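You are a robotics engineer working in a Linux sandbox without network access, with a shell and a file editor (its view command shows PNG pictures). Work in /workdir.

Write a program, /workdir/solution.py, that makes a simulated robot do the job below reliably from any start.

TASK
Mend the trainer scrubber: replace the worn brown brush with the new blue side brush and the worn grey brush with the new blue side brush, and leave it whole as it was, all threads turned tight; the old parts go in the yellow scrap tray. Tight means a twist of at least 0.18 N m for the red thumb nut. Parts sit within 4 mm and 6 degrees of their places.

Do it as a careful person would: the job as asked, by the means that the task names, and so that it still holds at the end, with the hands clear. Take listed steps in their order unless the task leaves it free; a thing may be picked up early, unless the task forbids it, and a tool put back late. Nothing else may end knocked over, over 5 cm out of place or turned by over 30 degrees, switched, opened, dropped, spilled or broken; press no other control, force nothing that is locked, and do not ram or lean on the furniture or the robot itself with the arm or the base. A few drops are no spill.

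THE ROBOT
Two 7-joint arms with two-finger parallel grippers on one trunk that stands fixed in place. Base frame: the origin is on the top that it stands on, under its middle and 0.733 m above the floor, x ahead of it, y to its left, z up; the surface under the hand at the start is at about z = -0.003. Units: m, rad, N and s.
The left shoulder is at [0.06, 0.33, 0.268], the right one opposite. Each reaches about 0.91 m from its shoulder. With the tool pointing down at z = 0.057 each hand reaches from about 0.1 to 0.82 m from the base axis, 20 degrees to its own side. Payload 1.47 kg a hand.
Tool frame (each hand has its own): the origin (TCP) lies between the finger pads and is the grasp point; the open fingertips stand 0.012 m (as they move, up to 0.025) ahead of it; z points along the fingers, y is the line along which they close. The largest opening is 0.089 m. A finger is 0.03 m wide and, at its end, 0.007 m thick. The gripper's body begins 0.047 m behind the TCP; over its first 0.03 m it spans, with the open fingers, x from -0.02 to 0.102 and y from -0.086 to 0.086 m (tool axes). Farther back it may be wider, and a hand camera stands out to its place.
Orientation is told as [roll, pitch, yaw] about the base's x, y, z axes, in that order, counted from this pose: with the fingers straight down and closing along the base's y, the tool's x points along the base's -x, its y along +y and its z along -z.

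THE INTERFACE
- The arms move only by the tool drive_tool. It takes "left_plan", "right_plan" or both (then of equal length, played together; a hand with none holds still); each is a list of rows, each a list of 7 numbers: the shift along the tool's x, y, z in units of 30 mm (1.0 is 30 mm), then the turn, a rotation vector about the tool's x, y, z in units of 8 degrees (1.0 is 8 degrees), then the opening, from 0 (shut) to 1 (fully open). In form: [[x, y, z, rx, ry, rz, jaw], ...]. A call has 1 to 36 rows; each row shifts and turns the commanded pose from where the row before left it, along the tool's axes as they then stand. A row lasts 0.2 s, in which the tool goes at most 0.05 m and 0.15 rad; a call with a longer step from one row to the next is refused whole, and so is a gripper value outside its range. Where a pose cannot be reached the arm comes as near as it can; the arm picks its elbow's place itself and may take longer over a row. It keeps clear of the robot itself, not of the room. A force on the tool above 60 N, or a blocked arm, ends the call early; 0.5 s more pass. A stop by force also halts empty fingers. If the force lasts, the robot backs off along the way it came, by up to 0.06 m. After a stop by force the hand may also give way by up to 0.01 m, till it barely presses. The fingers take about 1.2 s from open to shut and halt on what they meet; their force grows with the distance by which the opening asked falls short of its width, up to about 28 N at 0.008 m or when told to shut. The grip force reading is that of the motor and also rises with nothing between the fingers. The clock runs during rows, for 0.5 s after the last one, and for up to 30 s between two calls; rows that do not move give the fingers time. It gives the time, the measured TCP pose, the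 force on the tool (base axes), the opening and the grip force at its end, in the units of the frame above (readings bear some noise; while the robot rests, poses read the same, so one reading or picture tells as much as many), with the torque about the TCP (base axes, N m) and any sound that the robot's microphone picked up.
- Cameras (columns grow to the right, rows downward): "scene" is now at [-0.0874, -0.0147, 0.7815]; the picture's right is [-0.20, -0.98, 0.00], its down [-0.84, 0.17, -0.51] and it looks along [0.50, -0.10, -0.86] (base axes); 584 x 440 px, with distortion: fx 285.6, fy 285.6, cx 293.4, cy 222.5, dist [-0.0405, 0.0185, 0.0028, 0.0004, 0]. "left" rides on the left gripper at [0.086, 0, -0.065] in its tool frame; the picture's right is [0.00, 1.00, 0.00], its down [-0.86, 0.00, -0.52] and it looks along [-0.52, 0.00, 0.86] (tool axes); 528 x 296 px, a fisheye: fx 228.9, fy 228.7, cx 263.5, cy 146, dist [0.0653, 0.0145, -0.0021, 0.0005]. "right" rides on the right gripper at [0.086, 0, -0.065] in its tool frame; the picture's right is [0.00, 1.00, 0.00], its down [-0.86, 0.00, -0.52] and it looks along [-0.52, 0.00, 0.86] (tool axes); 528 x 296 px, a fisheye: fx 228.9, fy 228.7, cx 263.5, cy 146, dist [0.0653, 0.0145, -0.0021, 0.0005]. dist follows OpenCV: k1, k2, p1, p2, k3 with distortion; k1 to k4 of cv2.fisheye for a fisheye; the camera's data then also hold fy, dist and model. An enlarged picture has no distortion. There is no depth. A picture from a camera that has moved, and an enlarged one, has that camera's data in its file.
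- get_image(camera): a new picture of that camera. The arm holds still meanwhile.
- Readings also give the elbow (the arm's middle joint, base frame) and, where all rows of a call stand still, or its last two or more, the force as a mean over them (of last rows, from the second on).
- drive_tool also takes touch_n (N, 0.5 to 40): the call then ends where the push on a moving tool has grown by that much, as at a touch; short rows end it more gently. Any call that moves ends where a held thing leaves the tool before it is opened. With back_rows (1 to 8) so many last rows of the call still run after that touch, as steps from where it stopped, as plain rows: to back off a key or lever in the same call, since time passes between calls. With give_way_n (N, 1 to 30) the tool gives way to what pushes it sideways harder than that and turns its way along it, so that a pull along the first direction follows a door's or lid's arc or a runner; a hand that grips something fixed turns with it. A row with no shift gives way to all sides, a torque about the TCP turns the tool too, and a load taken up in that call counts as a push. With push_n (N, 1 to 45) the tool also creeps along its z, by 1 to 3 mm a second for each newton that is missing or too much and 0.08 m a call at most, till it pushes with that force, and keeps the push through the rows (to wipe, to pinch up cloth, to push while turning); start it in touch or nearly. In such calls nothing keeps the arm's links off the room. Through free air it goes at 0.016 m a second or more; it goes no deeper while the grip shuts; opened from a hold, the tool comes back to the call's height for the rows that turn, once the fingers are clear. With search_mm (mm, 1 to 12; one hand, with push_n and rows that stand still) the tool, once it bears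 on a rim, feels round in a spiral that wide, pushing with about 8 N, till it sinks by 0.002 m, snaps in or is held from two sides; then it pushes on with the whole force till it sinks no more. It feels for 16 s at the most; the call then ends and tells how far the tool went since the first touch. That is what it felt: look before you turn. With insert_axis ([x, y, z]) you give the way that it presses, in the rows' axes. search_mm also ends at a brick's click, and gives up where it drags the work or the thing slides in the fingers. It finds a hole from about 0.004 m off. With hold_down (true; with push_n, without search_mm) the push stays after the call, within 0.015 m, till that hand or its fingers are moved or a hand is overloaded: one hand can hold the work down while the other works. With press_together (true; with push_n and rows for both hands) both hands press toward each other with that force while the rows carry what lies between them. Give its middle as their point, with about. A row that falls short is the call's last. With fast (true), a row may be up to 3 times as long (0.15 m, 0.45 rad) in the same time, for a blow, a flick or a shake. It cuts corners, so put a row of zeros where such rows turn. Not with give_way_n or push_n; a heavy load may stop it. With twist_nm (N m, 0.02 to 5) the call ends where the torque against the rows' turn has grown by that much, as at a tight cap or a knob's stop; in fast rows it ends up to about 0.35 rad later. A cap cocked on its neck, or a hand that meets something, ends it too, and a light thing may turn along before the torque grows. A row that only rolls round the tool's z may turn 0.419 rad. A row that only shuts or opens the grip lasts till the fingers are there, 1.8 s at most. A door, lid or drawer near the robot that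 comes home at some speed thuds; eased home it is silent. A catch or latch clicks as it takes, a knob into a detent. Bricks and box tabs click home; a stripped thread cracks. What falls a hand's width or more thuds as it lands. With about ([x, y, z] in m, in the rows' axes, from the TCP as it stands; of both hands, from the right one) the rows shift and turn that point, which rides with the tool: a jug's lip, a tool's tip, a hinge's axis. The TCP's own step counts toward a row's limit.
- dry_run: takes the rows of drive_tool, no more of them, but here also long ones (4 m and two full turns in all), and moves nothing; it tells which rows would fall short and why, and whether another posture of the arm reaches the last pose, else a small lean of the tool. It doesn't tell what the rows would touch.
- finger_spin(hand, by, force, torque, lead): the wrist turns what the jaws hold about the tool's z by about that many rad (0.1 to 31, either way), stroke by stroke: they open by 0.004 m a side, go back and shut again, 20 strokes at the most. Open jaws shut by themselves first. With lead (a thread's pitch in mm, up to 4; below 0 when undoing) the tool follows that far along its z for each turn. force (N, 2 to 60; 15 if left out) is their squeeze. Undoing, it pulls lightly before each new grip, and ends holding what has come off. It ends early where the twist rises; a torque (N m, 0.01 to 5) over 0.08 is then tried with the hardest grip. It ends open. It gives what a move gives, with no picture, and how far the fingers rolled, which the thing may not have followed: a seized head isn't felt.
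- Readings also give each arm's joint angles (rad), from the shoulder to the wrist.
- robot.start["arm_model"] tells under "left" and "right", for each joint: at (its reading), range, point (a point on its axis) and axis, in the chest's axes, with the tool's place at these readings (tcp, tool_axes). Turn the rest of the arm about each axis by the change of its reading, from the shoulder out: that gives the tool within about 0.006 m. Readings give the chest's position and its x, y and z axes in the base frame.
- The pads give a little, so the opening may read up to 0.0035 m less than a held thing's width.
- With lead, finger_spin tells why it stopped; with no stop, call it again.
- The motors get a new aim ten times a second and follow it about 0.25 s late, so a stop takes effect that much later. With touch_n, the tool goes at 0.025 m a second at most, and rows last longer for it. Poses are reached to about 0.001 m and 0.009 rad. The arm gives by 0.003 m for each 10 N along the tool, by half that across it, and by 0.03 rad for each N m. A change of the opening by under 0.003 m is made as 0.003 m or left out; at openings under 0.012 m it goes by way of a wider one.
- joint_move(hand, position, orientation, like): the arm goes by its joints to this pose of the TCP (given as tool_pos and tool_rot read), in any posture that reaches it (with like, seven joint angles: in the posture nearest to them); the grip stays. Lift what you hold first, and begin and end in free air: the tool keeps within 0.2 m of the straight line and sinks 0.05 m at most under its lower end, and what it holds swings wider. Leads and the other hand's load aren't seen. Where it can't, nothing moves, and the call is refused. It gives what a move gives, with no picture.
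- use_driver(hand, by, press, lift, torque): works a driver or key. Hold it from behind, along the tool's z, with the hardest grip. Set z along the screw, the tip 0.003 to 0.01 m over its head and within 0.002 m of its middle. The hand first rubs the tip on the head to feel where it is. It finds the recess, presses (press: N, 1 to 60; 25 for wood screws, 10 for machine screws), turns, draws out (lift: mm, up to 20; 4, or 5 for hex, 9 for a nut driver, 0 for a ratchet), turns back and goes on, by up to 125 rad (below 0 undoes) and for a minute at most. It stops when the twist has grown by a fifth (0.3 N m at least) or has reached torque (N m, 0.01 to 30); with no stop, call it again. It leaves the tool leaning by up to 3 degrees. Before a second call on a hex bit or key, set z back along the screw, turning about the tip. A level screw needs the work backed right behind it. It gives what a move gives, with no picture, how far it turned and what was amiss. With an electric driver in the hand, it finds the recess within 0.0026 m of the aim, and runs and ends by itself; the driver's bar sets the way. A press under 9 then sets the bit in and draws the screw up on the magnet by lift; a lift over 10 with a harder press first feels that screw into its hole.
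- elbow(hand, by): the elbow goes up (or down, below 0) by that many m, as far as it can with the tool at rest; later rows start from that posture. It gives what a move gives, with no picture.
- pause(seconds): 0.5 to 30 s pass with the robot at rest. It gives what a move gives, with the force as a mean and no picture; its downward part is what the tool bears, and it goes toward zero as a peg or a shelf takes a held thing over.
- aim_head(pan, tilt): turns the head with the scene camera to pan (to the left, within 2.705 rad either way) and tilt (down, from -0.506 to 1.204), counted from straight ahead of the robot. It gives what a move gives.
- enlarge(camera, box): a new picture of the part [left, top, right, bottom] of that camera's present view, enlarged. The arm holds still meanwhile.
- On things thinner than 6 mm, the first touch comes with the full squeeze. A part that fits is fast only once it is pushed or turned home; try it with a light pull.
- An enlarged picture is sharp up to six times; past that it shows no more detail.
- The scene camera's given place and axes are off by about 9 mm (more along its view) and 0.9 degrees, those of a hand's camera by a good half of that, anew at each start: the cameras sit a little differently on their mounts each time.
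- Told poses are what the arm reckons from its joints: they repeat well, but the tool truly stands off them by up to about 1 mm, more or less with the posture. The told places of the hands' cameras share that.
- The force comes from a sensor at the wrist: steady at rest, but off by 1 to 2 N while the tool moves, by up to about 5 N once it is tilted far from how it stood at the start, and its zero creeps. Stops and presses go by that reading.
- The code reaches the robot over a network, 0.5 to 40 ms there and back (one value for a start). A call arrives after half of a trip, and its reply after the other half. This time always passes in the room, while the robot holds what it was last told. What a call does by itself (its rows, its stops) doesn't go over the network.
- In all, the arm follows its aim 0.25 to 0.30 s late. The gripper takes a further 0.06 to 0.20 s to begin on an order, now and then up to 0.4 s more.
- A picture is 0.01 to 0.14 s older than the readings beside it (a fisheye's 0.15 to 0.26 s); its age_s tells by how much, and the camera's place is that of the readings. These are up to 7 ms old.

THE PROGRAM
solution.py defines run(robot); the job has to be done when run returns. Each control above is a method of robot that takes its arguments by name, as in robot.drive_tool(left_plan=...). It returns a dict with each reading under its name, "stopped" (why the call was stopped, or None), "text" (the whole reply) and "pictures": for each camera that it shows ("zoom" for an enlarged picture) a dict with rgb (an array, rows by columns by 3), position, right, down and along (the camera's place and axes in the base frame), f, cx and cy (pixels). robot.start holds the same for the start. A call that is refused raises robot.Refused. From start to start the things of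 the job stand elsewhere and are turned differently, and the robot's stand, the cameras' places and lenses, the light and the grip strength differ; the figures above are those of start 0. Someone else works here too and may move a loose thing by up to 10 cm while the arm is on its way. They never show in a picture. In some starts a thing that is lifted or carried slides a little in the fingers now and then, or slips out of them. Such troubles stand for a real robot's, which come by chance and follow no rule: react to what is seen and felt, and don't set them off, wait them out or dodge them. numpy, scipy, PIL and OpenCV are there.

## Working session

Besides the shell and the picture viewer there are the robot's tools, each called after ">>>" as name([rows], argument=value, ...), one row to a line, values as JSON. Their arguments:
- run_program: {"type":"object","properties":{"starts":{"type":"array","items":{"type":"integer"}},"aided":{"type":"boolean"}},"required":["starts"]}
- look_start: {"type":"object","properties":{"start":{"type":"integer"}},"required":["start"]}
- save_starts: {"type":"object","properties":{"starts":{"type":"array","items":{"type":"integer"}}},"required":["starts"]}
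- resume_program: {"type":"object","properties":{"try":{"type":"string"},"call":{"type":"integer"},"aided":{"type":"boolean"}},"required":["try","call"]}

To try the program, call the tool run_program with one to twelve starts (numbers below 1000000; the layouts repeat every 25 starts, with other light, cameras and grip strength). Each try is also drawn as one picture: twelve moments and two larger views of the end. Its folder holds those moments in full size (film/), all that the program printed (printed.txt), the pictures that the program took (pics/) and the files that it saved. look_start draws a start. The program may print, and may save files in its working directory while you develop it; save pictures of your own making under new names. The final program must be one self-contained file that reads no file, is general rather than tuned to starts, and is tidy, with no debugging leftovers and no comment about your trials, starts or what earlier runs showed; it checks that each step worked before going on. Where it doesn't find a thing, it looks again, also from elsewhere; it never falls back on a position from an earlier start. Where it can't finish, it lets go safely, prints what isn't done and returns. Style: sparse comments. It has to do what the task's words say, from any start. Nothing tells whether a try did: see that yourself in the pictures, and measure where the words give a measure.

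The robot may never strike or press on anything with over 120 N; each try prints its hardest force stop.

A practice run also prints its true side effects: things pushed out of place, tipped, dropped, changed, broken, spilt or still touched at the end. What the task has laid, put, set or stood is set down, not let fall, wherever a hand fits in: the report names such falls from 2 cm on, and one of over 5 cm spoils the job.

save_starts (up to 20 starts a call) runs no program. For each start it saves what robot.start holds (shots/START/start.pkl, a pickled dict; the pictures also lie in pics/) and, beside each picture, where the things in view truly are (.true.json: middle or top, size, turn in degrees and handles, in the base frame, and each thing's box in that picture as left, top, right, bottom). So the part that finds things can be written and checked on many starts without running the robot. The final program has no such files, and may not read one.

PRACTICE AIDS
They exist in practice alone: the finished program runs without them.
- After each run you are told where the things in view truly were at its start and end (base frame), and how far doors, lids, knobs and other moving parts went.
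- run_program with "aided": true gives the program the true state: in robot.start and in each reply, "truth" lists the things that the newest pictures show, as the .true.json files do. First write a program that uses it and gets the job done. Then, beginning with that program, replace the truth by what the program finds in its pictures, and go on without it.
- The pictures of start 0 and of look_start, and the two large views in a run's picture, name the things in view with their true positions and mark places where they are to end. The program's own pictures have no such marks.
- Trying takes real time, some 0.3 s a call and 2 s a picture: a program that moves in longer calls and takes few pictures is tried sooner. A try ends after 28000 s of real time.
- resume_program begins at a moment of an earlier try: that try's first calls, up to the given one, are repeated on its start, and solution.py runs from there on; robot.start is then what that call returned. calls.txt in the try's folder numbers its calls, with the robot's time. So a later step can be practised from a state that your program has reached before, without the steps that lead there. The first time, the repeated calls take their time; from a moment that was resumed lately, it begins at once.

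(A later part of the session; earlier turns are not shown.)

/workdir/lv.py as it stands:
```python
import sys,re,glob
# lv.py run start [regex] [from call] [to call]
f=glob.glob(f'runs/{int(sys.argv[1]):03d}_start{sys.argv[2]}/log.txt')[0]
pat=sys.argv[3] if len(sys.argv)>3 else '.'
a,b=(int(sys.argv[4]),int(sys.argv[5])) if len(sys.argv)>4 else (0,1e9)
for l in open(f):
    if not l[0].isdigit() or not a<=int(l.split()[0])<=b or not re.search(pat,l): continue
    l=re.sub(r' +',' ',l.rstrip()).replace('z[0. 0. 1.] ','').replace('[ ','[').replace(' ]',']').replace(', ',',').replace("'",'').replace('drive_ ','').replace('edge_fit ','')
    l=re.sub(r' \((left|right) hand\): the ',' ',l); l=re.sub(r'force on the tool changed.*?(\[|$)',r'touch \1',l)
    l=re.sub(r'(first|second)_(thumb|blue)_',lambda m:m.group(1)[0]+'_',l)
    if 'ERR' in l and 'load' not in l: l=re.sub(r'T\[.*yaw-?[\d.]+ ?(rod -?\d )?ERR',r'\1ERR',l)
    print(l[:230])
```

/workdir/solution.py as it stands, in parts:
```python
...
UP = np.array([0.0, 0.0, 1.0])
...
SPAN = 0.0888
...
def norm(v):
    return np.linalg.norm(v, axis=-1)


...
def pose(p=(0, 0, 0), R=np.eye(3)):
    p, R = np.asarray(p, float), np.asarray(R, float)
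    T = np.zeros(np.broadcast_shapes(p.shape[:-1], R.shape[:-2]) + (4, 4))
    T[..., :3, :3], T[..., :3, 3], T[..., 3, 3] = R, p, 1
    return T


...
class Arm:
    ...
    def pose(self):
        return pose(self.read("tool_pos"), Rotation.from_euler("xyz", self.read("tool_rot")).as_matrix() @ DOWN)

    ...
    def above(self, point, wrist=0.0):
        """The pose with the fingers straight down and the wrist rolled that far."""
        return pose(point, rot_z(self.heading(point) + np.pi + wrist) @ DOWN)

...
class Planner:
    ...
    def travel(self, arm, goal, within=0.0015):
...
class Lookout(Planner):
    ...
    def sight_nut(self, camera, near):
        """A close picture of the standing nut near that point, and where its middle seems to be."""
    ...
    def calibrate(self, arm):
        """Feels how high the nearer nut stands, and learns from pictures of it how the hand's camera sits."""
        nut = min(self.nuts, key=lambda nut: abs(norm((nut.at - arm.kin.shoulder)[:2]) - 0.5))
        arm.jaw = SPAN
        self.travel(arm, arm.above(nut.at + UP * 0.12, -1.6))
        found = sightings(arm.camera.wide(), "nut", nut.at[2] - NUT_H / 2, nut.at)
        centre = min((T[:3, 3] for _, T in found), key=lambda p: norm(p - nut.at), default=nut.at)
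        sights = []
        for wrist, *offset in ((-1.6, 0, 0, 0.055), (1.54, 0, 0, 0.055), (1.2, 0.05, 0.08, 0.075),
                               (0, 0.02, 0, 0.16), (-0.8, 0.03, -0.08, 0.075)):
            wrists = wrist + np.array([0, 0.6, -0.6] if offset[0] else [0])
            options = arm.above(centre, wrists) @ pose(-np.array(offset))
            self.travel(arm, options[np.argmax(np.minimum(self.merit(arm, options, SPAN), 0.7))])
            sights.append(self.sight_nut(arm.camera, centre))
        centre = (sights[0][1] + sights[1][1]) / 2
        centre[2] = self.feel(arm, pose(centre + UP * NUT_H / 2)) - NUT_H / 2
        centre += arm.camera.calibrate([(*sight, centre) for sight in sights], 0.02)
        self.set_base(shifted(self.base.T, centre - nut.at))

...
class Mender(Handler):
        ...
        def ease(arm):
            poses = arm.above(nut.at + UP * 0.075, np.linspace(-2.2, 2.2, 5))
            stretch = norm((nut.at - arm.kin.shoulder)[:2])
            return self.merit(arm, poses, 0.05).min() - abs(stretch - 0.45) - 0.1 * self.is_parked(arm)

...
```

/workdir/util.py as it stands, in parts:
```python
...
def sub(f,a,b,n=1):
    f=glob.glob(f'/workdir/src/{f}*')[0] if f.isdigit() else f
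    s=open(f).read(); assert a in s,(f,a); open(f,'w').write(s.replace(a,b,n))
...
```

>>> run_program(starts=[218], aided=true)

```text
start 218: the program ran to its end; ended at 112 s after 83 calls; force stops 0; side effects: none; picture: runs/042_start218/film.png
truly, at the start (base frame, m): trainer scrubber base middle [0.465, 0.018, 0.077], turned 0.0 degrees; silver tie bar middle [0.465, 0.018, 0.131], turned 0.0 degrees; blue side brush middle [0.249, -0.122, 0.041], turned 116.0 degrees; blue side brush middle [0.468, -0.076, 0.053], turned -72.0 degrees; red thumb nut middle [0.393, 0.018, 0.147], turned 0.0 degrees; red thumb nut middle [0.537, 0.018, 0.149], turned -72.0 degrees; worn brown brush middle [0.393, 0.018, 0.071], turned 0.0 degrees; worn grey brush middle [0.537, 0.018, 0.071], turned 0.0 degrees; scrap tray top [0.835, 0.001, -0.005], turned -13.0 degrees; scrubber leaflet middle [0.55, 0.295, 0.123], turned -5.0 degrees; scrubber work board middle [0.455, 0.028, -0.003], turned 0.0 degrees
truly, at the end (base frame, m): trainer scrubber base middle [0.465, 0.018, 0.077], turned 0.0 degrees; silver tie bar middle [0.465, 0.018, 0.131], turned 0.0 degrees; blue side brush middle [0.249, -0.122, 0.041], turned 116.0 degrees; blue side brush middle [0.468, -0.076, 0.053], turned -72.0 degrees; red thumb nut middle [0.393, 0.018, 0.147], turned 0.0 degrees; red thumb nut middle [0.537, 0.018, 0.149], turned -72.0 degrees; worn brown brush middle [0.393, 0.018, 0.071], turned 0.0 degrees; worn grey brush middle [0.537, 0.018, 0.071], turned 0.0 degrees; scrap tray top [0.835, 0.001, -0.005], turned -13.0 degrees; scrubber leaflet middle [0.55, 0.295, 0.123], turned -5.0 degrees
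Stopped: there is no clear way for the left arm. Not done: undo the first thumb nut; undo the second thumb nut; take off the tie bar; put the worn brown brush in the tray; fit the first blue brush; put the worn grey brush in the tray; fit the second blue brush; put the tie bar back; screw the first thumb nut on tight; screw the second thumb nut on tight.
```

```bash
cd /workdir && python lv.py 42 218 | cut -c1-220 | head -70; cat wl.py; cat exp/dbg.py | head -80
```

```text
0 0s > survey
0 0s > survey
1 1s ELB [0.0531,0.3868,0.5598] [0.0479,-0.4,0.557]
2 3s ELB [0.111,0.3089,0.561] [0.1111,-0.308,0.56]
6 5s ELB [0.0671,0.3771,0.5621] [0.0659,-0.3749,0.562]
10 8s ELB [0.0672,0.3652,0.5638] [0.0662,-0.3638,0.564]
26 18s > find_scrubber (View,View,View,View)
26 18s < find_scrubber = True ERR base [8.1 -13.4 5.5] yaw 0.4 tilt 0/0.0
26 18s > find_walls
26 18s < find_walls = None [(array([-0.0069,1. ,0.]),np.float64(0.4595508937865077))]
26 18s > travel left T[0.5103 0.33 0.4681] z[0. 0. -1.] yaw-0.0 0.005
27 27s > travel right T[0.5101 -0.33 0.4681] z[0. 0. -1.] yaw-0.0 0.005
28 32s > calibrate left
28 32s > travel left T[0.4011 0.0041 0.2725] z[0. 0. -1.] yaw-135.4
31 37s > travel left T[0.3894 0.0173 0.2153] z[0. 0. -1.] yaw-135.2
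34 39s < nut_edges = (T[0.3904 0.0198 0.1566] yaw0.0,0.5394)
34 39s < nut_edges = (T[0.3897 0.019 0.1585] yaw0.0,0.5383)
34 39s > travel left T[0.3894 0.0173 0.2153] z[0. 0. -1.] yaw44.7
37 46s < nut_edges = (T[0.3952 0.017 0.1572] yaw0.0,0.5933)
37 46s < nut_edges = (T[0.3952 0.0171 0.1572] yaw0.0,0.5994)
37 46s > travel left T[0.3101 0.0684 0.2353] z[0. 0. -1.] yaw25.2
37 46s > travel right T[0.4461 -0.33 0.5481] z[0. 0. -1.] yaw-0.0 0.005
38 48s !! travel there is no clear way for the left arm
38 48s !! calibrate there is no clear way for the left arm
38 48s > recover
40 50s > back_out left
40 50s < back_out = True
40 50s > head_sweep
40 50s > travel left T[0.5103 0.33 0.4681] z[0. 0. -1.] yaw-0.0 0.005
50 62s < head_sweep = (View,View,View)
50 62s > find_scrubber (View,View,View)
50 62s < find_scrubber = True ERR base [-6.6 -8.6 5.5] yaw -0.3 tilt 0/0.0
50 62s > calibrate left
50 62s > travel left T[0.3864 0.0098 0.2725] z[0. 0. -1.] yaw-136.2
53 68s > travel left T[0.3888 0.0171 0.2164] z[0. 0. -1.] yaw-135.3
56 70s < nut_edges = (T[0.3901 0.0196 0.1569] yaw0.0,0.5516)
56 70s < nut_edges = (T[0.39 0.0194 0.1574] yaw0.0,0.5647)
56 70s > travel left T[0.3888 0.0171 0.2164] z[0. 0. -1.] yaw44.6
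59 76s < nut_edges = (T[0.3951 0.0169 0.1572] yaw0.0,0.5939)
59 76s < nut_edges = (T[0.3951 0.0169 0.1572] yaw0.0,0.5968)
59 76s > travel left T[0.3095 0.0682 0.2364] z[0. 0. -1.] yaw25.1
59 76s !! travel there is no clear way for the left arm
59 76s !! calibrate there is no clear way for the left arm
59 76s > recover
61 80s > back_out left
61 80s < back_out = True
61 80s > head_sweep
61 80s > travel left T[0.5103 0.33 0.4681] z[0. 0. -1.] yaw-0.0 0.005
71 92s < head_sweep = (View,View,View)
71 92s > find_scrubber (View,View,View)
71 92s < find_scrubber = True ERR base [-5.7 -9.1 5.5] yaw 0.3 tilt 0/0.0
71 92s > calibrate left
71 92s > travel left T[0.3873 0.0086 0.2725] z[0. 0. -1.] yaw-136.2
74 97s > travel left T[0.3893 0.0168 0.2157] z[0. 0. -1.] yaw-135.3
77 99s < nut_edges = (T[0.3902 0.0198 0.1568] yaw0.0,0.5537)
77 99s < nut_edges = (T[0.3901 0.0198 0.1569] yaw0.0,0.5525)
77 99s > travel left T[0.3893 0.0168 0.2157] z[0. 0. -1.] yaw44.6
80 106s < nut_edges = (T[0.3955 0.017 0.1572] yaw0.0,0.5872)
80 106s < nut_edges = (T[0.3955 0.017 0.1572] yaw0.0,0.5912)
80 106s > travel left T[0.31 0.068 0.2357] z[0. 0. -1.] yaw25.2
80 106s !! travel there is no clear way for the left arm
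80 106s !! calibrate there is no clear way for the left arm
80 106s !! survey there is no clear way for the left arm
80 106s !! survey there is no clear way for the left arm
80 106s > recover
82 109s > back_out left
82 109s < back_out = True
82 109s > travel left T[0.5103 0.33 0.4681] z[0. 0. -1.] yaw-0.0 0.005
from util import *
def world(g,run,start):
    import numpy as np
    w=pickle.load(open(glob.glob(f'/workdir/runs/{run:03d}_start{start}/world.pkl')[0],'rb'))
    class R: 
        start=w['start']; Refused=KeyError
    m=g['Mender'](g['Link'](R))
    for t,(T,rod) in zip(m.things,w['things']): t.T,t.rod=T,rod
    m.board.T,m.table=w['board'],w['table']
    m.clutter=None if w['clutter'] is None else g['cKDTree'](w['clutter'])
    for a,h,M in zip(m.arms,w['rest'],w['mounts']): a.rest_heading=h; a.camera.mount=M; put(g,a,m.parking(a))
    m.scene.mount=w['mounts'][2]; m.find_walls()
    for d in w['over']:
        v=g['View'].__new__(g['View']); v.hidden=np.zeros(d['rgb'].shape[:2],np.uint8); v.__dict__.update(d); m.overviews.append(v)
    return m
def put(g,a,T,width=None):
    s=a.link.state; s[a.name+'_tool_pos']=T[:3,3]; s[a.name+'_tool_rot']=g['Rotation'].from_matrix(T[:3,:3]@g['DOWN']).as_euler('xyz')
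    s[a.name+'_joint angles']=a.kin.inverse(T[None])[0][0]; a.aim=T
    if width is not None: s[a.name+'_gripper_width']=width
import re, time, pickle, traceback, functools
np.set_printoptions(precision=4,suppress=True,linewidth=200)
_f=open('log.txt','w'); _t0=time.time(); _G={'depth':0,'truth':{},'n':0,'link':None}
def log(*a):
    L=_G['link']
    print('%d %.0fs'%(_G['n'],L.state['clock'] if L else 0),' '*_G['depth']+' '.join(map(str,a)),file=_f,flush=True)
def _fmt(x):
    if isinstance(x,Thing): return x.name.replace(' ','_')
    if isinstance(x,(Arm,Camera)): return x.name
    if isinstance(x,np.ndarray):
        if x.shape==(4,4): return 'T%s z%s yaw%.1f'%(x[:3,3],x[:3,2].round(3),np.degrees(np.arctan2(x[1,0],x[0,0])))
        return str(x) if x.size<=7 else 'arr%s'%(x.shape,)
    if isinstance(x,(tuple,list)): return '('+', '.join(map(_fmt,x[:4]))+')'
    if isinstance(x,(float,np.floating)): return '%.4g'%x
    if isinstance(x,(int,str,bool,np.bool_,type(None))): return str(x)
    return getattr(x,'__name__',type(x).__name__)
_KIND={'trainer scrubber base':'base','silver tie bar':'bar','blue side brush':'new','red thumb nut':'nut','worn brown brush':'worn','worn grey brush':'worn','yellow scrap tray':'tray','scrubber work board':'board'}
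def _err(kind,T):
    c=[t for t in _G['truth'] if _KIND.get(t['name'])==kind]
    if not c or T is None: return ''
    p=T[:3,3]+UP*{'base':STUD_Z/2,'board':0.006}.get(kind,0)
    t=min(c,key=lambda t:norm(t['centre']-p))
    return 'ERR %s %s yaw %.1f tilt %s/%.1f'%(kind,((p-t['centre'])*1e3).round(1),np.degrees(wrap(np.arctan2(T[1,0],T[0,0])-np.radians(t['yaw']))),t.get('tilt'),np.degrees(angle_between(T[:3,2],UP)))
_call=Link.__call__
def _logged_call(self,control,**k):
    _G['link']=self; _G['n']+=1
    try: r=_call(self,control,**k)
    except Trouble as e: log('!! refused',e); raise
    if re.search('sound|thud|crack|click',r['text']): log('!! SOUND',[l for l in r['text'].split('\n') if re.search('sound|thud|crack|click',l)])
    if 'leant' in r['text']: log('!! LEANT',[l for l in r['text'].split('\n') if 'leant' in l])
    M=_G.get('m')
    for n,o in (M.walls if M else ()):
        for a in M.arms:
            g=o-np.array(a.read('elbow'))@n-0.1
            if g<_G.get('gap',0.025)-0.003: _G['gap']=g; log('!! WALLGAP',a.name,round(g,3),a.joints[:3])
    if _G['n']<12 and control=='drive_tool': log('ELB',r['left_elbow'],r['right_elbow'])
    if r.get('pictures') and 'truth' in r: _G['truth']=r['truth']
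    for t in r.get('truth') or ():
        if t['name']=='trainer scrubber base':
            c=np.array(t['centre']); d=c-_G.setdefault('bc',c)
            if norm(d)>0.002: _G['bc']=c; log('!! BASE',(d*1e3).round(1))
    opts={a:b for a,b in k.items() if 'plan' not in a}
    if (control=='drive_tool' and (opts or r['stopped'])) or control in('finger_spin','elbow','joint_move'):
        h=k.get('hand') or ('left' if 'left_plan' in k else 'right')
        extra=[l for l in r['text'].split('\n') if not l.startswith(('left','right','chest','head','clock','stopped','stops so'))]
        log('.',control[:6],h[0],opts,r[h+'_tool_pos'],'F',r[h+'_contact_force'],'T',r[h+'_ft_torque'],'w',r[h+'_gripper_width'],'j',r[h+'_joint angles'][2::4],re.sub(r'; the commanded.*','',r['stopped'] or '')[11:110],'rolled %s'%r['fingers rolled'] if 'fingers rolled' in r else extra or '')
    return r
Link.__call__=_logged_call
def _trace(cls,name,after=None,enter=True):
    f=getattr(cls,name,None) if cls else globals().get(name)
    if f is None: return
    @functools.wraps(f)
    def g(*a,**k):
        args=' '.join(_fmt(x) for x in a[1:])
        if enter: log('>',name,args)
        _G['depth']+=1
        try: r=f(*a,**k)
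        except Exception as e:
            _G['depth']-=1; log('!!',name,e if isinstance(e,Trouble) else 'EXC '+traceback.format_exc()[-600:]); raise
        _G['depth']-=1
        if r is not None or after: log('<',name,'' if enter else args.split(' ')[0],'=',_fmt(r),after(r,*a) if after else '')
        return r
    setattr(cls,name,g) if cls else globals().__setitem__(name,g)
_trace(None,'edge_fit',enter=False)
_trace(Camera,'calibrate',lambda r,c,*a:'mount %s %s'%(c.mount[:3,3]*1e3,np.degrees(rotvec(c.mount[:3,:3]))),False)
_trace(Planner,'travel')
_trace(Lookout,'measure_tray',enter=False)
for _n in 'calibrate feel look_at head_sweep search stance_fit'.split(): _trace(Lookout,_n)
for _n in 'find_scrubber inspect tell_ends'.split(): _trace(Lookout,_n,lambda r,s,*a:_fmt(s.base.T)+_err('base',s.base.T))
_trace(Lookout,'calibrate_scene',lambda r,s:_fmt(inv(s.base.T)@s.board.T))
_trace(Lookout,'measure',lambda r,s,arm,t:'%s rod %d %s'%(_fmt(t.T),t.rod,_err(t.kind,t.T)))
_trace(Lookout,'measure_load',lambda r,s,arm:_fmt(arm.load[1])+_err(arm.load[0].kind,arm.pose@arm.load[1]))
def _dump(r,s):
    pickle.dump(dict(start={k:v for k,v in s.link.robot.start.items()},things=[(t.T,t.rod) for t in s.things],board=s.board.T,table=s.table,clutter=None if s.clutter is None else s.clutter.data,
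      rest=[a.rest_heading for a in s.arms],mounts=[a.camera.mount for a in s.arms]+[s.scene.mount],over=[v.__dict__ for v in s.overviews]),open('world.pkl','wb'))
    return 'rt %.0f'%(time.time()-_t0)
_trace(Mender,'survey',_dump)
if 'Mender' in globals():
    for _n,_v in list(vars(Mender).items())+list(vars(Handler).items()):
        if callable(_v) and not _n.startswith('__') and _n not in('clearing','reach_for','levelled','in_tray','regrip','tray_spots','free_spots','mend','plan'): _trace(Mender,_n)
```

```bash
cd /workdir && cat > /tmp/e.py <<'EOF'
from util import *
sub('60','''        nut = min(self.nuts, key=lambda nut: abs(norm((nut.at - arm.kin.shoulder)[:2]) - 0.5))
        arm.jaw = SPAN
''','''        def ease(nut):
            reachable = self.merit(arm, arm.above(nut.at + UP * 0.055, np.array([-1.6, 1.54])), SPAN).min() > 0
            return reachable - abs(norm((nut.at - arm.kin.shoulder)[:2]) - 0.5)

        nut, arm.jaw = max(self.nuts, key=ease), SPAN
''')
sub('60','''            wrists = wrist + np.array([0, 0.6, -0.6] if offset[0] else [0])
            options = arm.above(centre, wrists) @ pose(-np.array(offset))
            self.travel(arm, options[np.argmax(np.minimum(self.merit(arm, options, SPAN), 0.7))])
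            sights.append(self.sight_nut(arm.camera, centre))
''','''            optional = len(sights) >= 2
            rolls = np.linspace(-3, 3, 11) if optional else np.zeros(1)
            options = arm.above(centre, wrist + rolls) @ pose(-np.array(offset))
            merit = self.merit(arm, options, SPAN)
            if merit.max() > 0 or not optional:
                self.travel(arm, options[np.argmax(np.minimum(merit, 0.7) - 0.05 * np.abs(rolls))])
                sights.append(self.sight_nut(arm.camera, centre))
''')
EOF
PYTHONPATH=. python /tmp/e.py; sed -n '/def calibrate/,/return/p' src/30_view.py; cat src/*.py exp/dbg.py > solution.py; python -c "import solution"; rm -f log.txt; cat src/70_handler.py
```

```text
    def calibrate(self, sights, leeway):
        """Corrects the mount from (view, where a point seemed, where it is); gives the points' level shift."""
        seen = [apply(inv(view.T), seemed) for view, seemed, _ in sights]

        def misfit(u):
            gaps = [u]
            for (view, _, point), q in zip(sights, seen):
                gap = apply(inv(nudged(view.told, u[:6] * spread)), point + np.r_[u[6:] * leeway, 0]) - q
                gaps.append((gap - 0.8 * unit(q) * (gap @ unit(q))) / (0.0002 + 0.001 * norm(q)))
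            return np.concatenate(gaps)
# ---------------------------------------------------------------- carrying things

HOVER = {"nut": 0.055, "bar": 0.09, "new": 0.08, "worn": 0.08}


def opening(thing):
    return 2 * thing.radius + (0.009 if thing.cramped else 0.028 if thing.is_brush else 0.02)


def grips(thing, straight=False):
    """(cost, tool pose in the part's axes) for each way to hold the part."""
    def leaning(height, degrees, back=0.0):
        return pose(UP * height, rot([0, np.radians(degrees), 0]) @ DOWN) @ pose(-UP * back)

    leans = [0] if straight else [0, *np.ravel(np.outer([15, 30, 40, 50, 60], [1, -1]))]
    if not thing.is_brush:
        # The lower corners of the fingertips stay just above the part's underside.
        angles, back = np.radians(leans), tip_ahead(2 * thing.radius) - 0.012
        heights = 0.002 + 0.015 * np.abs(np.sin(angles)) + 0.012 * np.cos(angles) - thing.height / 2
        return [(0.3 * (degrees != 0) + abs(degrees) / 100, leaning(height, degrees, back))
                for degrees, height in zip(leans, heights)]
    if thing.upright:
        return [(0, leaning(0.037, 0))] + [(0.1 + abs(degrees) / 150, leaning(0.032, degrees)) for degrees in leans[1:]]
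    return [(abs(degrees - 45) / 150 + 4 * abs(height), leaning(height, side * degrees, 0.004 + 0.01 * thing.cramped))
            for degrees in (45, 55, 35, 70, 90, 110, 130) for side in (1, -1)
            for height in (0.01, 0.026, -0.026)[:2 + thing.cramped] if not straight]


class Handler(Lookout):
    """Picks parts up and sets them down."""

    def free_spots(self, thing, lying=False):
        """Poses on clear patches of the board or the table, and their costs."""
        grid = np.stack(np.meshgrid(np.arange(-0.36, 0.37, 0.02), np.arange(-0.36, 0.37, 0.02), 0), -1).reshape(-1, 3)
        spots = apply(self.base.T, grid)
        spots[:, 2] = self.level(spots) + (thing.radius if lying else thing.height / 2)
        if lying:
            turns = rot_z(np.linspace(-1.2, 1.2, 5)) @ rot([0, -np.pi / 2, 0])
        else:
            turns = self.base.T[:3, :3] @ rot_z(np.arange(4 if thing is self.bar else 1) * np.pi / 4)
        poses = pose(spots[:, None], turns).reshape(-1, 4, 4)
        balls = apply(poses, thing.balls()[:, :3])
        room = self.distance(balls, [thing]).min(1) - thing.radius
        if thing.kind == "nut" and self.bar.rod:
            for T in self.free_spots(self.bar)[0][:1]:
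                room = np.minimum(room, box_distance(balls[:, 0], T, BAR) - thing.radius)
        clear = (room > 0.03) & (box_distance(poses[:, :3, 3], self.tray.T, TRAY * [1, 1, 9]) > 0)
        poses, balls, room = poses[clear], balls[clear], room[clear]
        rim = np.vstack([ring(thing.radius + 0.01, 0, 12), ring(0.008, 0, 4)])
        patch = (balls[:, :, None] + rim).reshape(-1, balls.shape[1] * len(rim), 3)
        patch[..., 2] = self.level(patch)
        # The table surely spans whatever stands on it.
        standing = [apply(self.board.T, rounded_rect(BOARD, 0.01, 0)), apply(self.tray.T, BODY["tray"])]
        sides = ConvexHull(np.vstack(standing + [arm.kin.shoulder for arm in self.arms])[:, :2]).equations
        beyond = (balls[..., :2] @ sides[:, :2].T + sides[:, 2]).max((1, 2)) + thing.radius
        stretch = np.array([norm((poses[:, :3, 3] - arm.kin.shoulder)[:, :2]) for arm in self.arms])
        cost = (0.6 * norm(poses[:, :2, 3] - self.base.at[:2]) + 5 * np.maximum(0.07 - room, 0)
                + np.maximum(np.abs(stretch - 0.46) - 0.14, 0).sum(0) + 2 * np.maximum(beyond, 0)
                + 4 * np.clip(np.min([roughness(view, patch) for view in self.overviews], 0) - 0.05, 0, 0.2))
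        usable, chosen = np.flatnonzero((beyond < 0.12) & (np.ptp(patch[..., 2], axis=1) == 0)), []
        for i in usable[np.argsort(cost[usable])]:
            if len(chosen) < 24 and all(np.abs(poses[i] - poses[k]).max() > 0.045 for k in chosen):
                chosen.append(i)
        return poses[chosen], cost[chosen]

    def tray_spots(self, brush):
        spots = np.array([(x, y, 0.004 + (BRUSH_H - TRAY[2]) / 2)
                          for x in (0, -0.022, 0.022) for y in (-0.055, 0.055, -0.015, 0.015)])
        poses = self.tray.T @ pose(spots)
        free = self.distance(poses[:, :3, 3], [brush, self.tray]) > brush.radius + 0.015
        cost = 5 * np.abs(spots[:, 0]) - 6 * np.abs(spots[:, 1]) - 0.3 * norm(poses[:, :2, 3] - self.base.at[:2])
        return poses[free], (cost - cost.min())[free]

    def in_tray(self, thing):
        where = apply(inv(self.tray.T), thing.at)
        return bool(np.all(np.abs(where[:2]) < TRAY[:2] / 2 - 0.015) and where[2] < 0.045)

    def clearing(self, thing, T):
        """How far the part must rise from there to be free."""
        foot = T[2, 3] - thing.height / 2
        if self.rod_through(thing, T):
            return self.base.at[2] + STUD_Z + 0.015 - foot
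        return 0.06 if self.tray.distance(T[:3, 3]) < 0.075 else 0.025

    def reach_for(self, arm, thing, grip, places):
        """The best of the places for the part held that way: its worth and the tool's pose."""
        targets, cost = places
        if not len(targets):
            return -np.inf, None
        spins = pose(R=rot_z(np.linspace(0, 2 * np.pi, 2 if thing is self.bar else 24, endpoint=False)))
        poses = targets[:, None] @ spins @ grip
        rise = np.broadcast_to([[self.clearing(thing, T)] for T in targets], poses.shape[:2])
        rod = self.rod_through(thing, targets[0])
        ignore = [t for t in self.things if t is thing or rod and (t.rod == rod or t is self.bar and t.rod)]
        merit = self.merit(arm, poses, opening(thing), ignore=ignore)
        for way in poses @ pose(-UP * HOVER[thing.kind]), shifted(poses, rise[..., None] * UP):
            ok = merit > 0
            if ok.any():
                merit[ok] = np.minimum(merit[ok], self.merit(arm, way[ok], opening(thing), ignore=ignore))
        outward = unit((poses[..., :3, 3] - arm.kin.shoulder) * [1, 1, 0])
        ease = 0.03 * np.sum(poses[..., :3, 0] * outward, -1) - 0.03 - 0.8 * np.abs(poses[..., 2, 1])
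        worth = np.where(merit > 0, merit + ease - np.reshape(cost, (-1, 1)), -np.inf)
        return worth.max(), poses.reshape(-1, 4, 4)[worth.argmax()]

    def plan(self, thing, places, straight=False):
        """The arm, grip and tool pose with which the part is best taken to one of the places."""
        best, best_worth = None, -np.inf
        for (cost, grip), arm in itertools.product(grips(thing, straight), self.arms):
            if 1 - cost < best_worth:
                continue
            taking, grasp = self.reach_for(arm, thing, grip, (thing.T[None], 0))
            if taking - cost > best_worth:
                placing = self.reach_for(arm, thing, grip, places)[0]
                worth = min(taking, placing) - cost - 0.05 * self.is_parked(arm)
                if worth > best_worth:
                    best, best_worth = (arm, grip, grasp), worth
        return best

    def stages(self, thing, onward, straight, lying):
        """The free spots from which the part could be taken on to those places."""
        (poses, cost), here, good = self.free_spots(thing, lying), thing.T, []
        for thing.T in poses:
            good.append(self.plan(thing, onward, straight) is not None)
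        thing.T = here
        return poses[good], cost[good]

    def fetch(self, thing, places, for_rod=False):
        """Picks the part up so that it can go to the places; if need be, it is first set down elsewhere."""
        for _ in range(12):
            if not thing.is_brush and thing.T[2, 2] < 0.6:
                self.tip_over(thing)
                continue
            goals = places(thing)
            plan = direct = self.plan(thing, goals, for_rod)
            for straight, lying in (for_rod, False), (False, not thing.upright):
                if not plan:
                    goals = self.stages(thing, goals, straight, lying)
                    plan = self.plan(thing, goals)
            if not plan and not thing.cramped:
                thing.cramped = True
                continue
            if not plan:
                self.shunned.clear()
                raise Trouble(f"no hand gets at the {thing.name}")
            arm = plan[0]
            with contextlib.suppress(NoWay):
                if direct and (for_rod or thing.rod) and self.inspector is not arm:
                    self.inspect(arm)
                else:
                    self.pick_up(thing, *plan)
            if arm.load and direct:
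                return arm
            if arm.load:
                self.set_aside(arm, goals)
        raise Trouble(f"the {thing.name} could not be picked up")

    def tip_over(self, thing):
        """Takes a flat part that stands on its edge by its faces, and leans it until it sinks onto one."""
        self.search(thing)
        if thing.T[2, 2] > 0.6:
            return
        foot, options = np.r_[thing.at[:2], self.level(apply(thing.T, thing.balls()[:, :3])).mean()], []
        back = pose(-UP * 0.06)
        for arm, way, spin in itertools.product(self.arms, (1, -1), (1, -1)):
            fall = way * unit(thing.T[:3, 2] * [1, 1, 0])
            grasp = pose(foot + UP * (1.2 * thing.radius + tip_ahead(thing.height)),
                         rot_z(np.arctan2(fall[1], fall[0]) + spin * np.pi / 2) @ DOWN)
            leant = pose(foot + UP * 0.018, rot(0.75 * np.cross(UP, fall))) @ pose(-foot) @ grasp
            merit = self.merit(arm, np.array([grasp @ back, grasp, leant, leant @ back]), 0.03, ignore=[thing]).min()
            beside = apply(thing.T, thing.balls()[:, :3]) + fall * 0.022
            room = min(self.distance(beside, [thing]).min(), self.headroom(beside).min())
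            options.append((merit * np.clip(room / 0.012, 0.1, 1), arm, grasp, leant))
        worth, arm, grasp, leant = max(options, key=lambda option: option[0])
        if worth <= 0:
            raise Trouble(f"no hand gets at the {thing.name}")
        arm.jaw, thing.lost_at = 0.048, thing.at
        self.travel(arm, grasp @ back)
        if not arm.move(grasp, 0.005, touch_n=4):
            arm.set_jaw(0)
            if abs(arm.width - thing.height) < 0.005 and not arm.shift(UP * 0.018, 0.004, touch_n=6):
                if not arm.move(leant, 0.004, touch_n=8):
                    arm.shift(-UP * 0.02, 0.002, touch_n=3)
            arm.set_jaw(arm.width + 0.008)
        arm.move(arm.aim @ back, 0.008)
        self.search(thing)

    def pick_up(self, thing, arm, grip, grasp):
        """Leaves the hand empty if the part has moved so that the grasp must be planned anew."""
        planned, hover = thing.T, pose(-UP * HOVER[thing.kind])
        arm.jaw = opening(thing)
        self.travel(arm, grasp @ hover)
        if not self.measure(arm, thing):
            return self.search(thing)
        axis = 0 if thing is self.bar else 2
        was, now = planned[:3, axis], thing.T[:3, axis]
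        if not thing.is_brush:
            now = now * np.sign(now @ was)
        if norm(thing.at - planned[:3, 3]) > 0.012 or angle_between(was, now) > 0.15:
            return
        grasp = pose(thing.at, swing(was, now)) @ pose(-planned[:3, 3]) @ grasp
        arm.home_in(grasp @ pose(-UP * 0.6 * HOVER[thing.kind]))
        if arm.move(grasp, 0.005, touch_n=4) and norm((arm.pose - grasp)[:3, 3]) > 0.004:
            self.shunned += [(arm, T) for T in grasp @ pose(R=rot_z([0, np.pi])) if not thing.rod]
            for other in self.things:
                if other.kind in HOVER and not other.rod and norm(other.at - thing.at) < 0.15:
                    other.lost_at = other.at
            raise Trouble(f"the hand met something on its way down to the {thing.name}")
        arm.set_jaw(0)
        self.check_grip(arm, thing)
        arm.load = thing, inv(grip)
        self.lift(arm)

    def lift(self, arm):
        thing = arm.load[0]
        if thing.rod:
            self.inspector = None
        goal = thing.at[2] + self.clearing(thing, thing.T)
        for _ in range(4):
            rise = goal - (arm.pose @ arm.load[1])[2, 3]
            if rise < 0.006:
                thing.rod = 0
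                return
            arm.shift(UP * rise, 0.005, touch_n=10)
            self.measure_load(arm)
        raise Trouble(f"the {thing.name} is caught on something")

    def levelled(self, arm, target):
        """The tool's pose, near its present one, that has the held part in the target's place."""
        thing, held = arm.load
        R = (arm.pose @ held)[:3, :3]
        R = swing(R[:, 2], target[:3, 2]) @ R
        if thing is self.bar:
            R = swing(R[:, 0], target[:3, 0] * np.sign(R[:, 0] @ target[:3, 0])) @ R
        return pose(target[:3, 3], R) @ inv(held)

    def carry(self, arm, places, height):
        """Brings the held part over the best place that there is a way to; gives that place."""
        thing, held = arm.load
        for _ in range(12):
            worth, tool = self.reach_for(arm, thing, inv(held), places)
            if worth == -np.inf:
                break
            with contextlib.suppress(NoWay):
                self.travel(arm, shifted(tool, UP * height))
                return tool @ held
        raise NoWay(f"the {arm.name} hand finds no place for the {thing.name}")

    def set_aside(self, arm, *preferred):
        thing = arm.load[0]
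        for places in itertools.chain(preferred, (self.free_spots(thing, lying) for lying in (False, True))):
            with contextlib.suppress(NoWay):
                return self.set_down(arm, self.carry(arm, places, 0.03))
        raise Trouble(f"there is no free place for the {thing.name}")

    def put_in_tray(self, arm):
        for _ in range(4):
            planned, target = self.tray.T, self.carry(arm, self.tray_spots(arm.load[0]), 0.06)
            if not self.measure_tray(arm):
                self.tray.lost_at = self.tray.at
                raise Trouble("the scrap tray is not where it was")
            if norm((self.tray.T @ inv(planned) @ target - target)[:3, 3]) < 0.012:
                return self.set_down(arm, target)
        raise Trouble("the scrap tray does not keep its place")

    def set_down(self, arm, target):
        thing = arm.load[0]
        self.measure_load(arm)
        tool = self.levelled(arm, target)
        arm.move(pose([*tool[:2, 3], arm.aim[2, 3]], tool[:3, :3]))
        near = shifted(tool, UP * 0.008)
        if not (arm.move(near, 0.004, touch_n=3.5) or arm.move(shifted(tool, -UP * 0.016), 0.002, touch_n=3.5)):
            raise Trouble(f"there is nothing to bear the {thing.name} there")
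        self.measure_load(arm)
        if (arm.pose @ arm.load[1])[2, 3] > target[2, 3] + 0.25 * thing.height + 0.003:
            self.things.append(Thing("obstacle", "obstacle", shifted(target, -UP * BRUSH_H / 2)))
            raise Trouble(f"something is in the way of the {thing.name}")
        self.let_go(arm, target)

    def let_go(self, arm, T):
        """Opens, draws back, and looks how the part has come to stand."""
        thing = arm.load[0]
        thing.cramped = False
        arm.set_jaw(arm.width + 0.005)
        arm.set_jaw(opening(thing) - 0.004)
        arm.load, thing.T, thing.rod = None, T, self.rod_through(thing, T)
        arm.move(arm.aim @ pose(-UP * HOVER[thing.kind]), 0.015)
        if not self.measure(arm, thing):
            self.search(thing)

    def slide_on(self, arm, rod, seat):
        """Lowers the held part over the stud until it rests at the seat."""
        def short():
            return (arm.pose @ arm.load[1])[2, 3] - seat[2, 3]

        thing, held = arm.load
        worth, tool = self.reach_for(arm, thing, inv(held), (seat[None], 0))
        if worth == -np.inf:
            raise Trouble(f"this hand cannot bring the {thing.name} to its place")
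        rise = UP * self.clearing(thing, seat)
        seen = max(self.rods, key=lambda r: self.rods[r].at @ tool[:3, 0]) if thing is self.bar else rod
        offsets = [(0, 0.035), (0, -0.035)] if thing is self.bar else [(-0.055, 0), (-0.03, 0.05), (-0.03, -0.05)]
        beside = shifted(tool, rise) @ pose([(x, y, -0.01) for x, y in offsets])
        self.travel(arm, beside[np.argmax(self.merit(arm, beside, arm.width))])
        self.inspector = None
        seat = shifted(seat, (self.sight_stud(arm, seen) - self.rods[seen].at) * (0.5 if thing is self.bar else 0.8))
        self.measure_load(arm)
        arm.home_in(shifted(self.levelled(arm, seat), rise - UP * 0.005), 0.0003)
        # Once it is over the stud, a part may rub on its way down.
        legs = [(max(rise[2] - 0.023, 0.008), 0.003, 4), (0.008, 0.004, 11),
                (-0.01, 0.002, 4 if thing in self.nuts else 7)]
        for attempt in range(5):
            for gap, step, force in legs:
                drop = short() - gap
                if drop > 0.0015 and arm.shift(-UP * drop, step, touch_n=force):
                    break
            else:
                raise Trouble(f"the {thing.name} found no seat")
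            if short() > 0.001:
                self.measure_load(arm)
            if short() < (0.002 if thing in self.nuts else 0.006):
                self.check_grip(arm, thing)
                return pose([*(arm.pose @ arm.load[1])[:2, 3], seat[2, 3]], seat[:3, :3])
            foot = seat[2, 3] + short() - thing.height / 2 - self.base.at[2]
            on_rim = any(-0.002 < foot - rim < 0.005 for rim in (STUD_Z, SHOULDER_Z))
            arm.follow([arm.aim] * 5, push_n=6, **({"search_mm": 4} if attempt and on_rim else {}))
        raise Trouble(f"the {thing.name} does not go over the stud")

    def recover(self):
        """Frees the hands after a step has gone wrong."""
        self.inspector = None
        for arm in self.arms:
            if self.is_parked(arm) and not arm.load:
                continue
            self.link("pause", seconds=1.5)
            arm.aim = arm.pose
            if arm.load and (arm.width < 2 * arm.load[0].radius - 0.012 or not self.back_out(arm)):
                arm.load[0].lost_at, arm.load = (arm.pose @ arm.load[1])[:3, 3], None
            if arm.load:
                arm.load[0].rod = 0
                self.set_aside(arm)
            else:
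                arm.set_jaw(max(arm.jaw, arm.width + 0.01))
                self.back_out(arm)

    def unload_here(self, arm):
        arm.shift(UP * (self.table - arm.aim[2, 3]), 0.004, touch_n=3.5)
        arm.set_jaw(opening(arm.load[0]))
        arm.load[0].T, arm.load = arm.pose @ arm.load[1], None
        self.back_out(arm)

    def back_out(self, arm):
        """Raises the hand until it is clear; tells whether nothing held it back."""
        for _ in range(10):
            higher = shifted(arm.aim, UP * 0.02)
            _, spare, room = self.judge(arm, np.array([arm.aim, higher]), arm.width, arm.load, on_the_way=True)
            if room[0] > 0.015 or spare[1] < 0.004:
                break
            if arm.move(higher, 0.003, touch_n=6):
                return False
        return True
```

>>> run_program(starts=[218], aided=true)

```text
start 218: the program ran to its end; ended at 938 s after 608 calls; force stops 0; side effects: none; picture: runs/043_start218/film.png
truly, at the start (base frame, m): trainer scrubber base middle [0.465, 0.018, 0.077], turned 0.0 degrees; silver tie bar middle [0.465, 0.018, 0.131], turned 0.0 degrees; blue side brush middle [0.249, -0.122, 0.041], turned 116.0 degrees; blue side brush middle [0.468, -0.076, 0.053], turned -72.0 degrees; red thumb nut middle [0.393, 0.018, 0.147], turned 0.0 degrees; red thumb nut middle [0.537, 0.018, 0.149], turned -72.0 degrees; worn brown brush middle [0.393, 0.018, 0.071], turned 0.0 degrees; worn grey brush middle [0.537, 0.018, 0.071], turned 0.0 degrees; scrap tray top [0.835, 0.001, -0.005], turned -13.0 degrees; scrubber leaflet middle [0.55, 0.295, 0.123], turned -5.0 degrees; scrubber work board middle [0.455, 0.028, -0.003], turned 0.0 degrees
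truly, at the end (base frame, m): trainer scrubber base middle [0.465, 0.017, 0.077], turned 0.0 degrees; silver tie bar middle [0.466, 0.017, 0.131], turned 0.0 degrees; blue side brush middle [0.393, 0.017, 0.071], turned 135.0 degrees; blue side brush middle [0.537, 0.017, 0.071], turned -49.0 degrees; red thumb nut middle [0.393, 0.018, 0.147], turned -104.0 degrees; red thumb nut middle [0.537, 0.017, 0.147], turned 67.0 degrees; worn brown brush middle [0.823, -0.052, 0.045], turned -73.0 degrees; worn grey brush middle [0.825, 0.06, 0.045], turned 47.0 degrees; scrap tray top [0.835, 0.001, -0.005], turned -13.0 degrees; scrubber leaflet middle [0.55, 0.295, 0.123], turned -5.0 degrees
The scrubber is mended.
```

```bash
cd /workdir && python lv.py 43 218 '!!|mount' | cut -c1-200 | head; cat t_t.py; ls runs | grep -E 'start(10|110|210|14|114|214|35|39|60|85)$'; ls shots
```

```text
51 70s < calibrate ((View,= [0.0002 0.0001 0.] mount [-3.4143 -4.5732 9.3006] [-0.0643 0.2359 -0.0956]
75 107s < calibrate ((View,= [-0.0002 0.0002 0.] mount [1.6104 -1.5333 15.5786] [0.0664 0.0971 0.047]
96 133s < calibrate ((View,= [0. 0. 0.] mount [-5.1119 2.9853 8.6638] [-0.4416 -0.7438 -0.0145]
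from wl import *
load_src(globals())
np.set_printoptions(precision=3,suppress=True)
m=world(globals(),40,210); print('tray',m.tray.at,np.degrees(np.arctan2(m.tray.T[1,0],m.tray.T[0,0])))
c=m.clutter.data; k=c[(c[:,0]>0.55)&(c[:,0]<1)&(c[:,1]>-0.25)&(c[:,1]<0.09)]; print(len(k),k.min(0),k.max(0))
for t in m.nuts+[m.bar]: t.rod=0; t.T=pose([0.3,-0.2,0])
b=m.worn[0]
for tray in m.tray.T, pose([0.798,0.104,m.tray.at[2]],rot_z(0.05)):
  m.tray.T=tray
  for cost,g in grips(b)[:1]+grips(b)[1::2]:
    out=[]
    for p in [(0,-0.055),(0.022,-0.055),(0.035,-0.065),(-0.035,-0.065),(0.022,-0.015),(0.022,0.015),(0.035,0)]:
        T=tray@pose([*p,0.004+(BRUSH_H-TRAY[2])/2]) if tray[0,0]>0 else tray@pose([-p[0],-p[1],0.004+(BRUSH_H-TRAY[2])/2])
        out.append(m.reach_for(m.arms[1],b,g,(T[None],0))[0])
    print(round(cost,2),np.array(out))
019_start10
024_start10
035_start114
036_start210
037_start210
038_start210
039_start210
040_start210
0
1
10
11
12
13
14
15
16
17
18
19
2
20
21
22
24
26
27
29
3
30
4
46
5
6
7
8
9
```

>>> save_starts(starts=[60,85,110,135,160,185,235,260,89,139,164,189,214,239,264])

```text
shots/60: start.pkl, pics/000_scene.true.json, pics/000_right.true.json, pics/000_left.true.json
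shots/85: start.pkl, pics/000_scene.true.json, pics/000_right.true.json, pics/000_left.true.json
shots/110: start.pkl, pics/000_scene.true.json, pics/000_right.true.json, pics/000_left.true.json
shots/135: start.pkl, pics/000_scene.true.json, pics/000_right.true.json, pics/000_left.true.json
shots/160: start.pkl, pics/000_scene.true.json, pics/000_right.true.json, pics/000_left.true.json
shots/185: start.pkl, pics/000_scene.true.json, pics/000_right.true.json, pics/000_left.true.json
shots/235: start.pkl, pics/000_scene.true.json, pics/000_right.true.json, pics/000_left.true.json
start 260: the simulator could not run this start; take another
shots/89: start.pkl, pics/000_scene.true.json, pics/000_right.true.json, pics/000_left.true.json
start 139: the simulator could not run this start; take another
shots/164: start.pkl, pics/000_scene.true.json, pics/000_right.true.json, pics/000_left.true.json
shots/189: start.pkl, pics/000_scene.true.json, pics/000_right.true.json, pics/000_left.true.json
start 214: the simulator could not run this start; take another
shots/239: start.pkl, pics/000_scene.true.json, pics/000_right.true.json, pics/000_left.true.json
shots/264: start.pkl, pics/000_scene.true.json, pics/000_right.true.json, pics/000_left.true.json
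```

```bash
cd /workdir && python - <<'EOF'
from PIL import Image, ImageDraw
S=[10,60,85,110,135,160,185,235,14,89,164,189,239,264]
W,H=350,264
im=Image.new('RGB',(W*4,H*4))
for i,s in enumerate(S):
    p=Image.open(f'shots/{s}/pics/000_scene.png').resize((W,H)); ImageDraw.Draw(p).text((3,3),str(s),fill=(255,0,0)); im.paste(p,(i%4*W,i//4*H))
im.save('pics/m.png')
import json
for s in S:
    t=json.load(open(f'shots/{s}/pics/000_scene.true.json'))
    t=t if isinstance(t,list) else t.get('things',t)
    print(s,[(x['name'][:14],x.get('centre') or x.get('top'),x.get('tilt')) for x in t if 'leaf' in x['name'] or 'tray' in x['name'] or 'base' in x['name']])
EOF
```

```text
10 [('trainer scrubb', [0.414, 0.026, 0.083], 0), ('scrap tray', [0.804, 0.103, 0.0], None)]
60 [('trainer scrubb', [0.414, 0.026, 0.083], 0), ('scrap tray', [0.821, 0.1, 0.0], None)]
85 [('trainer scrubb', [0.414, 0.026, 0.083], 0), ('scrap tray', [0.805, 0.1, 0.0], None)]
110 [('trainer scrubb', [0.414, 0.026, 0.083], 0), ('scrap tray', [0.798, 0.104, 0.0], None)]
135 [('trainer scrubb', [0.414, 0.026, 0.083], 0)]
160 [('trainer scrubb', [0.414, 0.026, 0.083], 0), ('scrap tray', [0.802, 0.102, 0.0], None)]
185 [('trainer scrubb', [0.414, 0.026, 0.083], 0)]
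235 [('trainer scrubb', [0.414, 0.026, 0.083], 0), ('scrap tray', [0.798, 0.104, 0.0], None), ('scrubber leafl', [0.599, 0.393, 0.121], 77)]
14 [('trainer scrubb', [0.549, -0.031, 0.078], 0), ('scrap tray', [0.188, -0.006, -0.004], None), ('scrubber leafl', [0.707, -0.121, 0.131], 130)]
89 [('trainer scrubb', [0.549, -0.032, 0.078], 0), ('scrap tray', [0.188, -0.006, -0.004], None), ('scrubber leafl', [0.666, -0.152, 0.13], 128), ('yellow scrap t', [0.188, -0.006, 0.012], 0)]
164 [('trainer scrubb', [0.549, -0.033, 0.078], 0), ('scrap tray', [0.188, -0.006, -0.004], None), ('yellow scrap t', [0.188, -0.006, 0.012], 0)]
189 [('trainer scrubb', [0.549, -0.033, 0.078], 0), ('scrap tray', [0.188, -0.006, -0.004], None), ('scrubber leafl', [0.703, -0.138, 0.131], 129)]
239 [('trainer scrubb', [0.549, -0.033, 0.078], 0), ('scrap tray', [0.188, -0.006, -0.004], None), ('scrubber leafl', [0.611, -0.109, 0.135], 134)]
264 [('trainer scrubb', [0.549, -0.033, 0.078], 0), ('scrap tray', [0.188, -0.006, -0.004], None), ('scrubber leafl', [0.674, -0.121, 0.131], 130), ('yellow scrap t', [0.188, -0.006, 0.012], 0)]
```

View /workdir/pics/m.png

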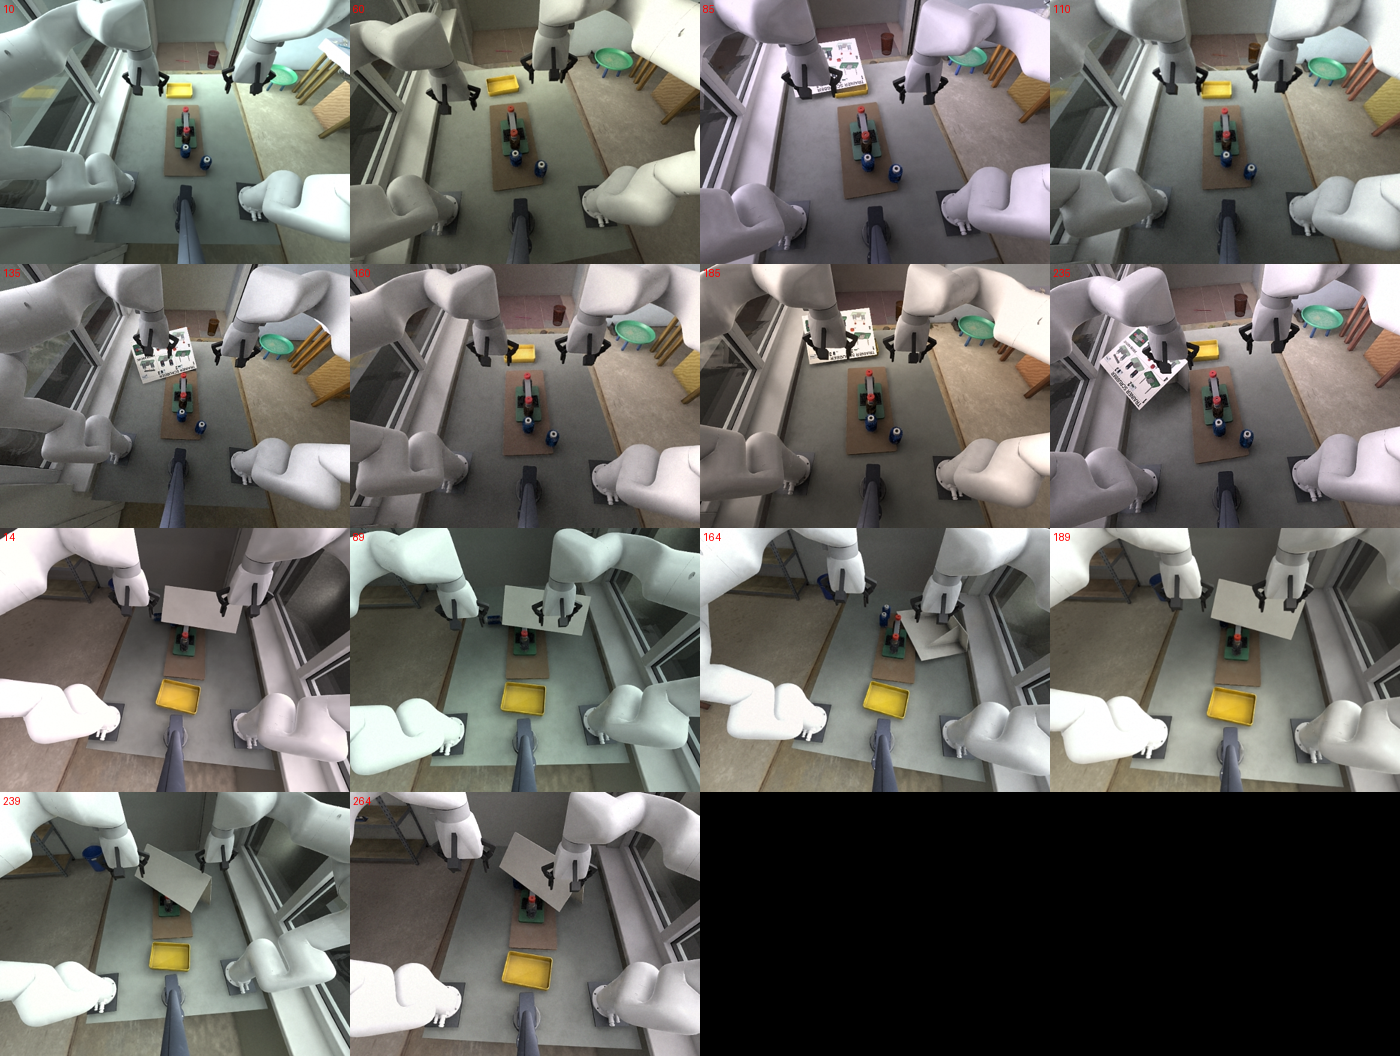

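```bash
cd /workdir && cat src/*.py > solution.py && python lint.py; python -c "import solution"; cp solution.py final_d.py
```

```text
unused local bar_edges {'eye'}
unused def run
undefined set()
```

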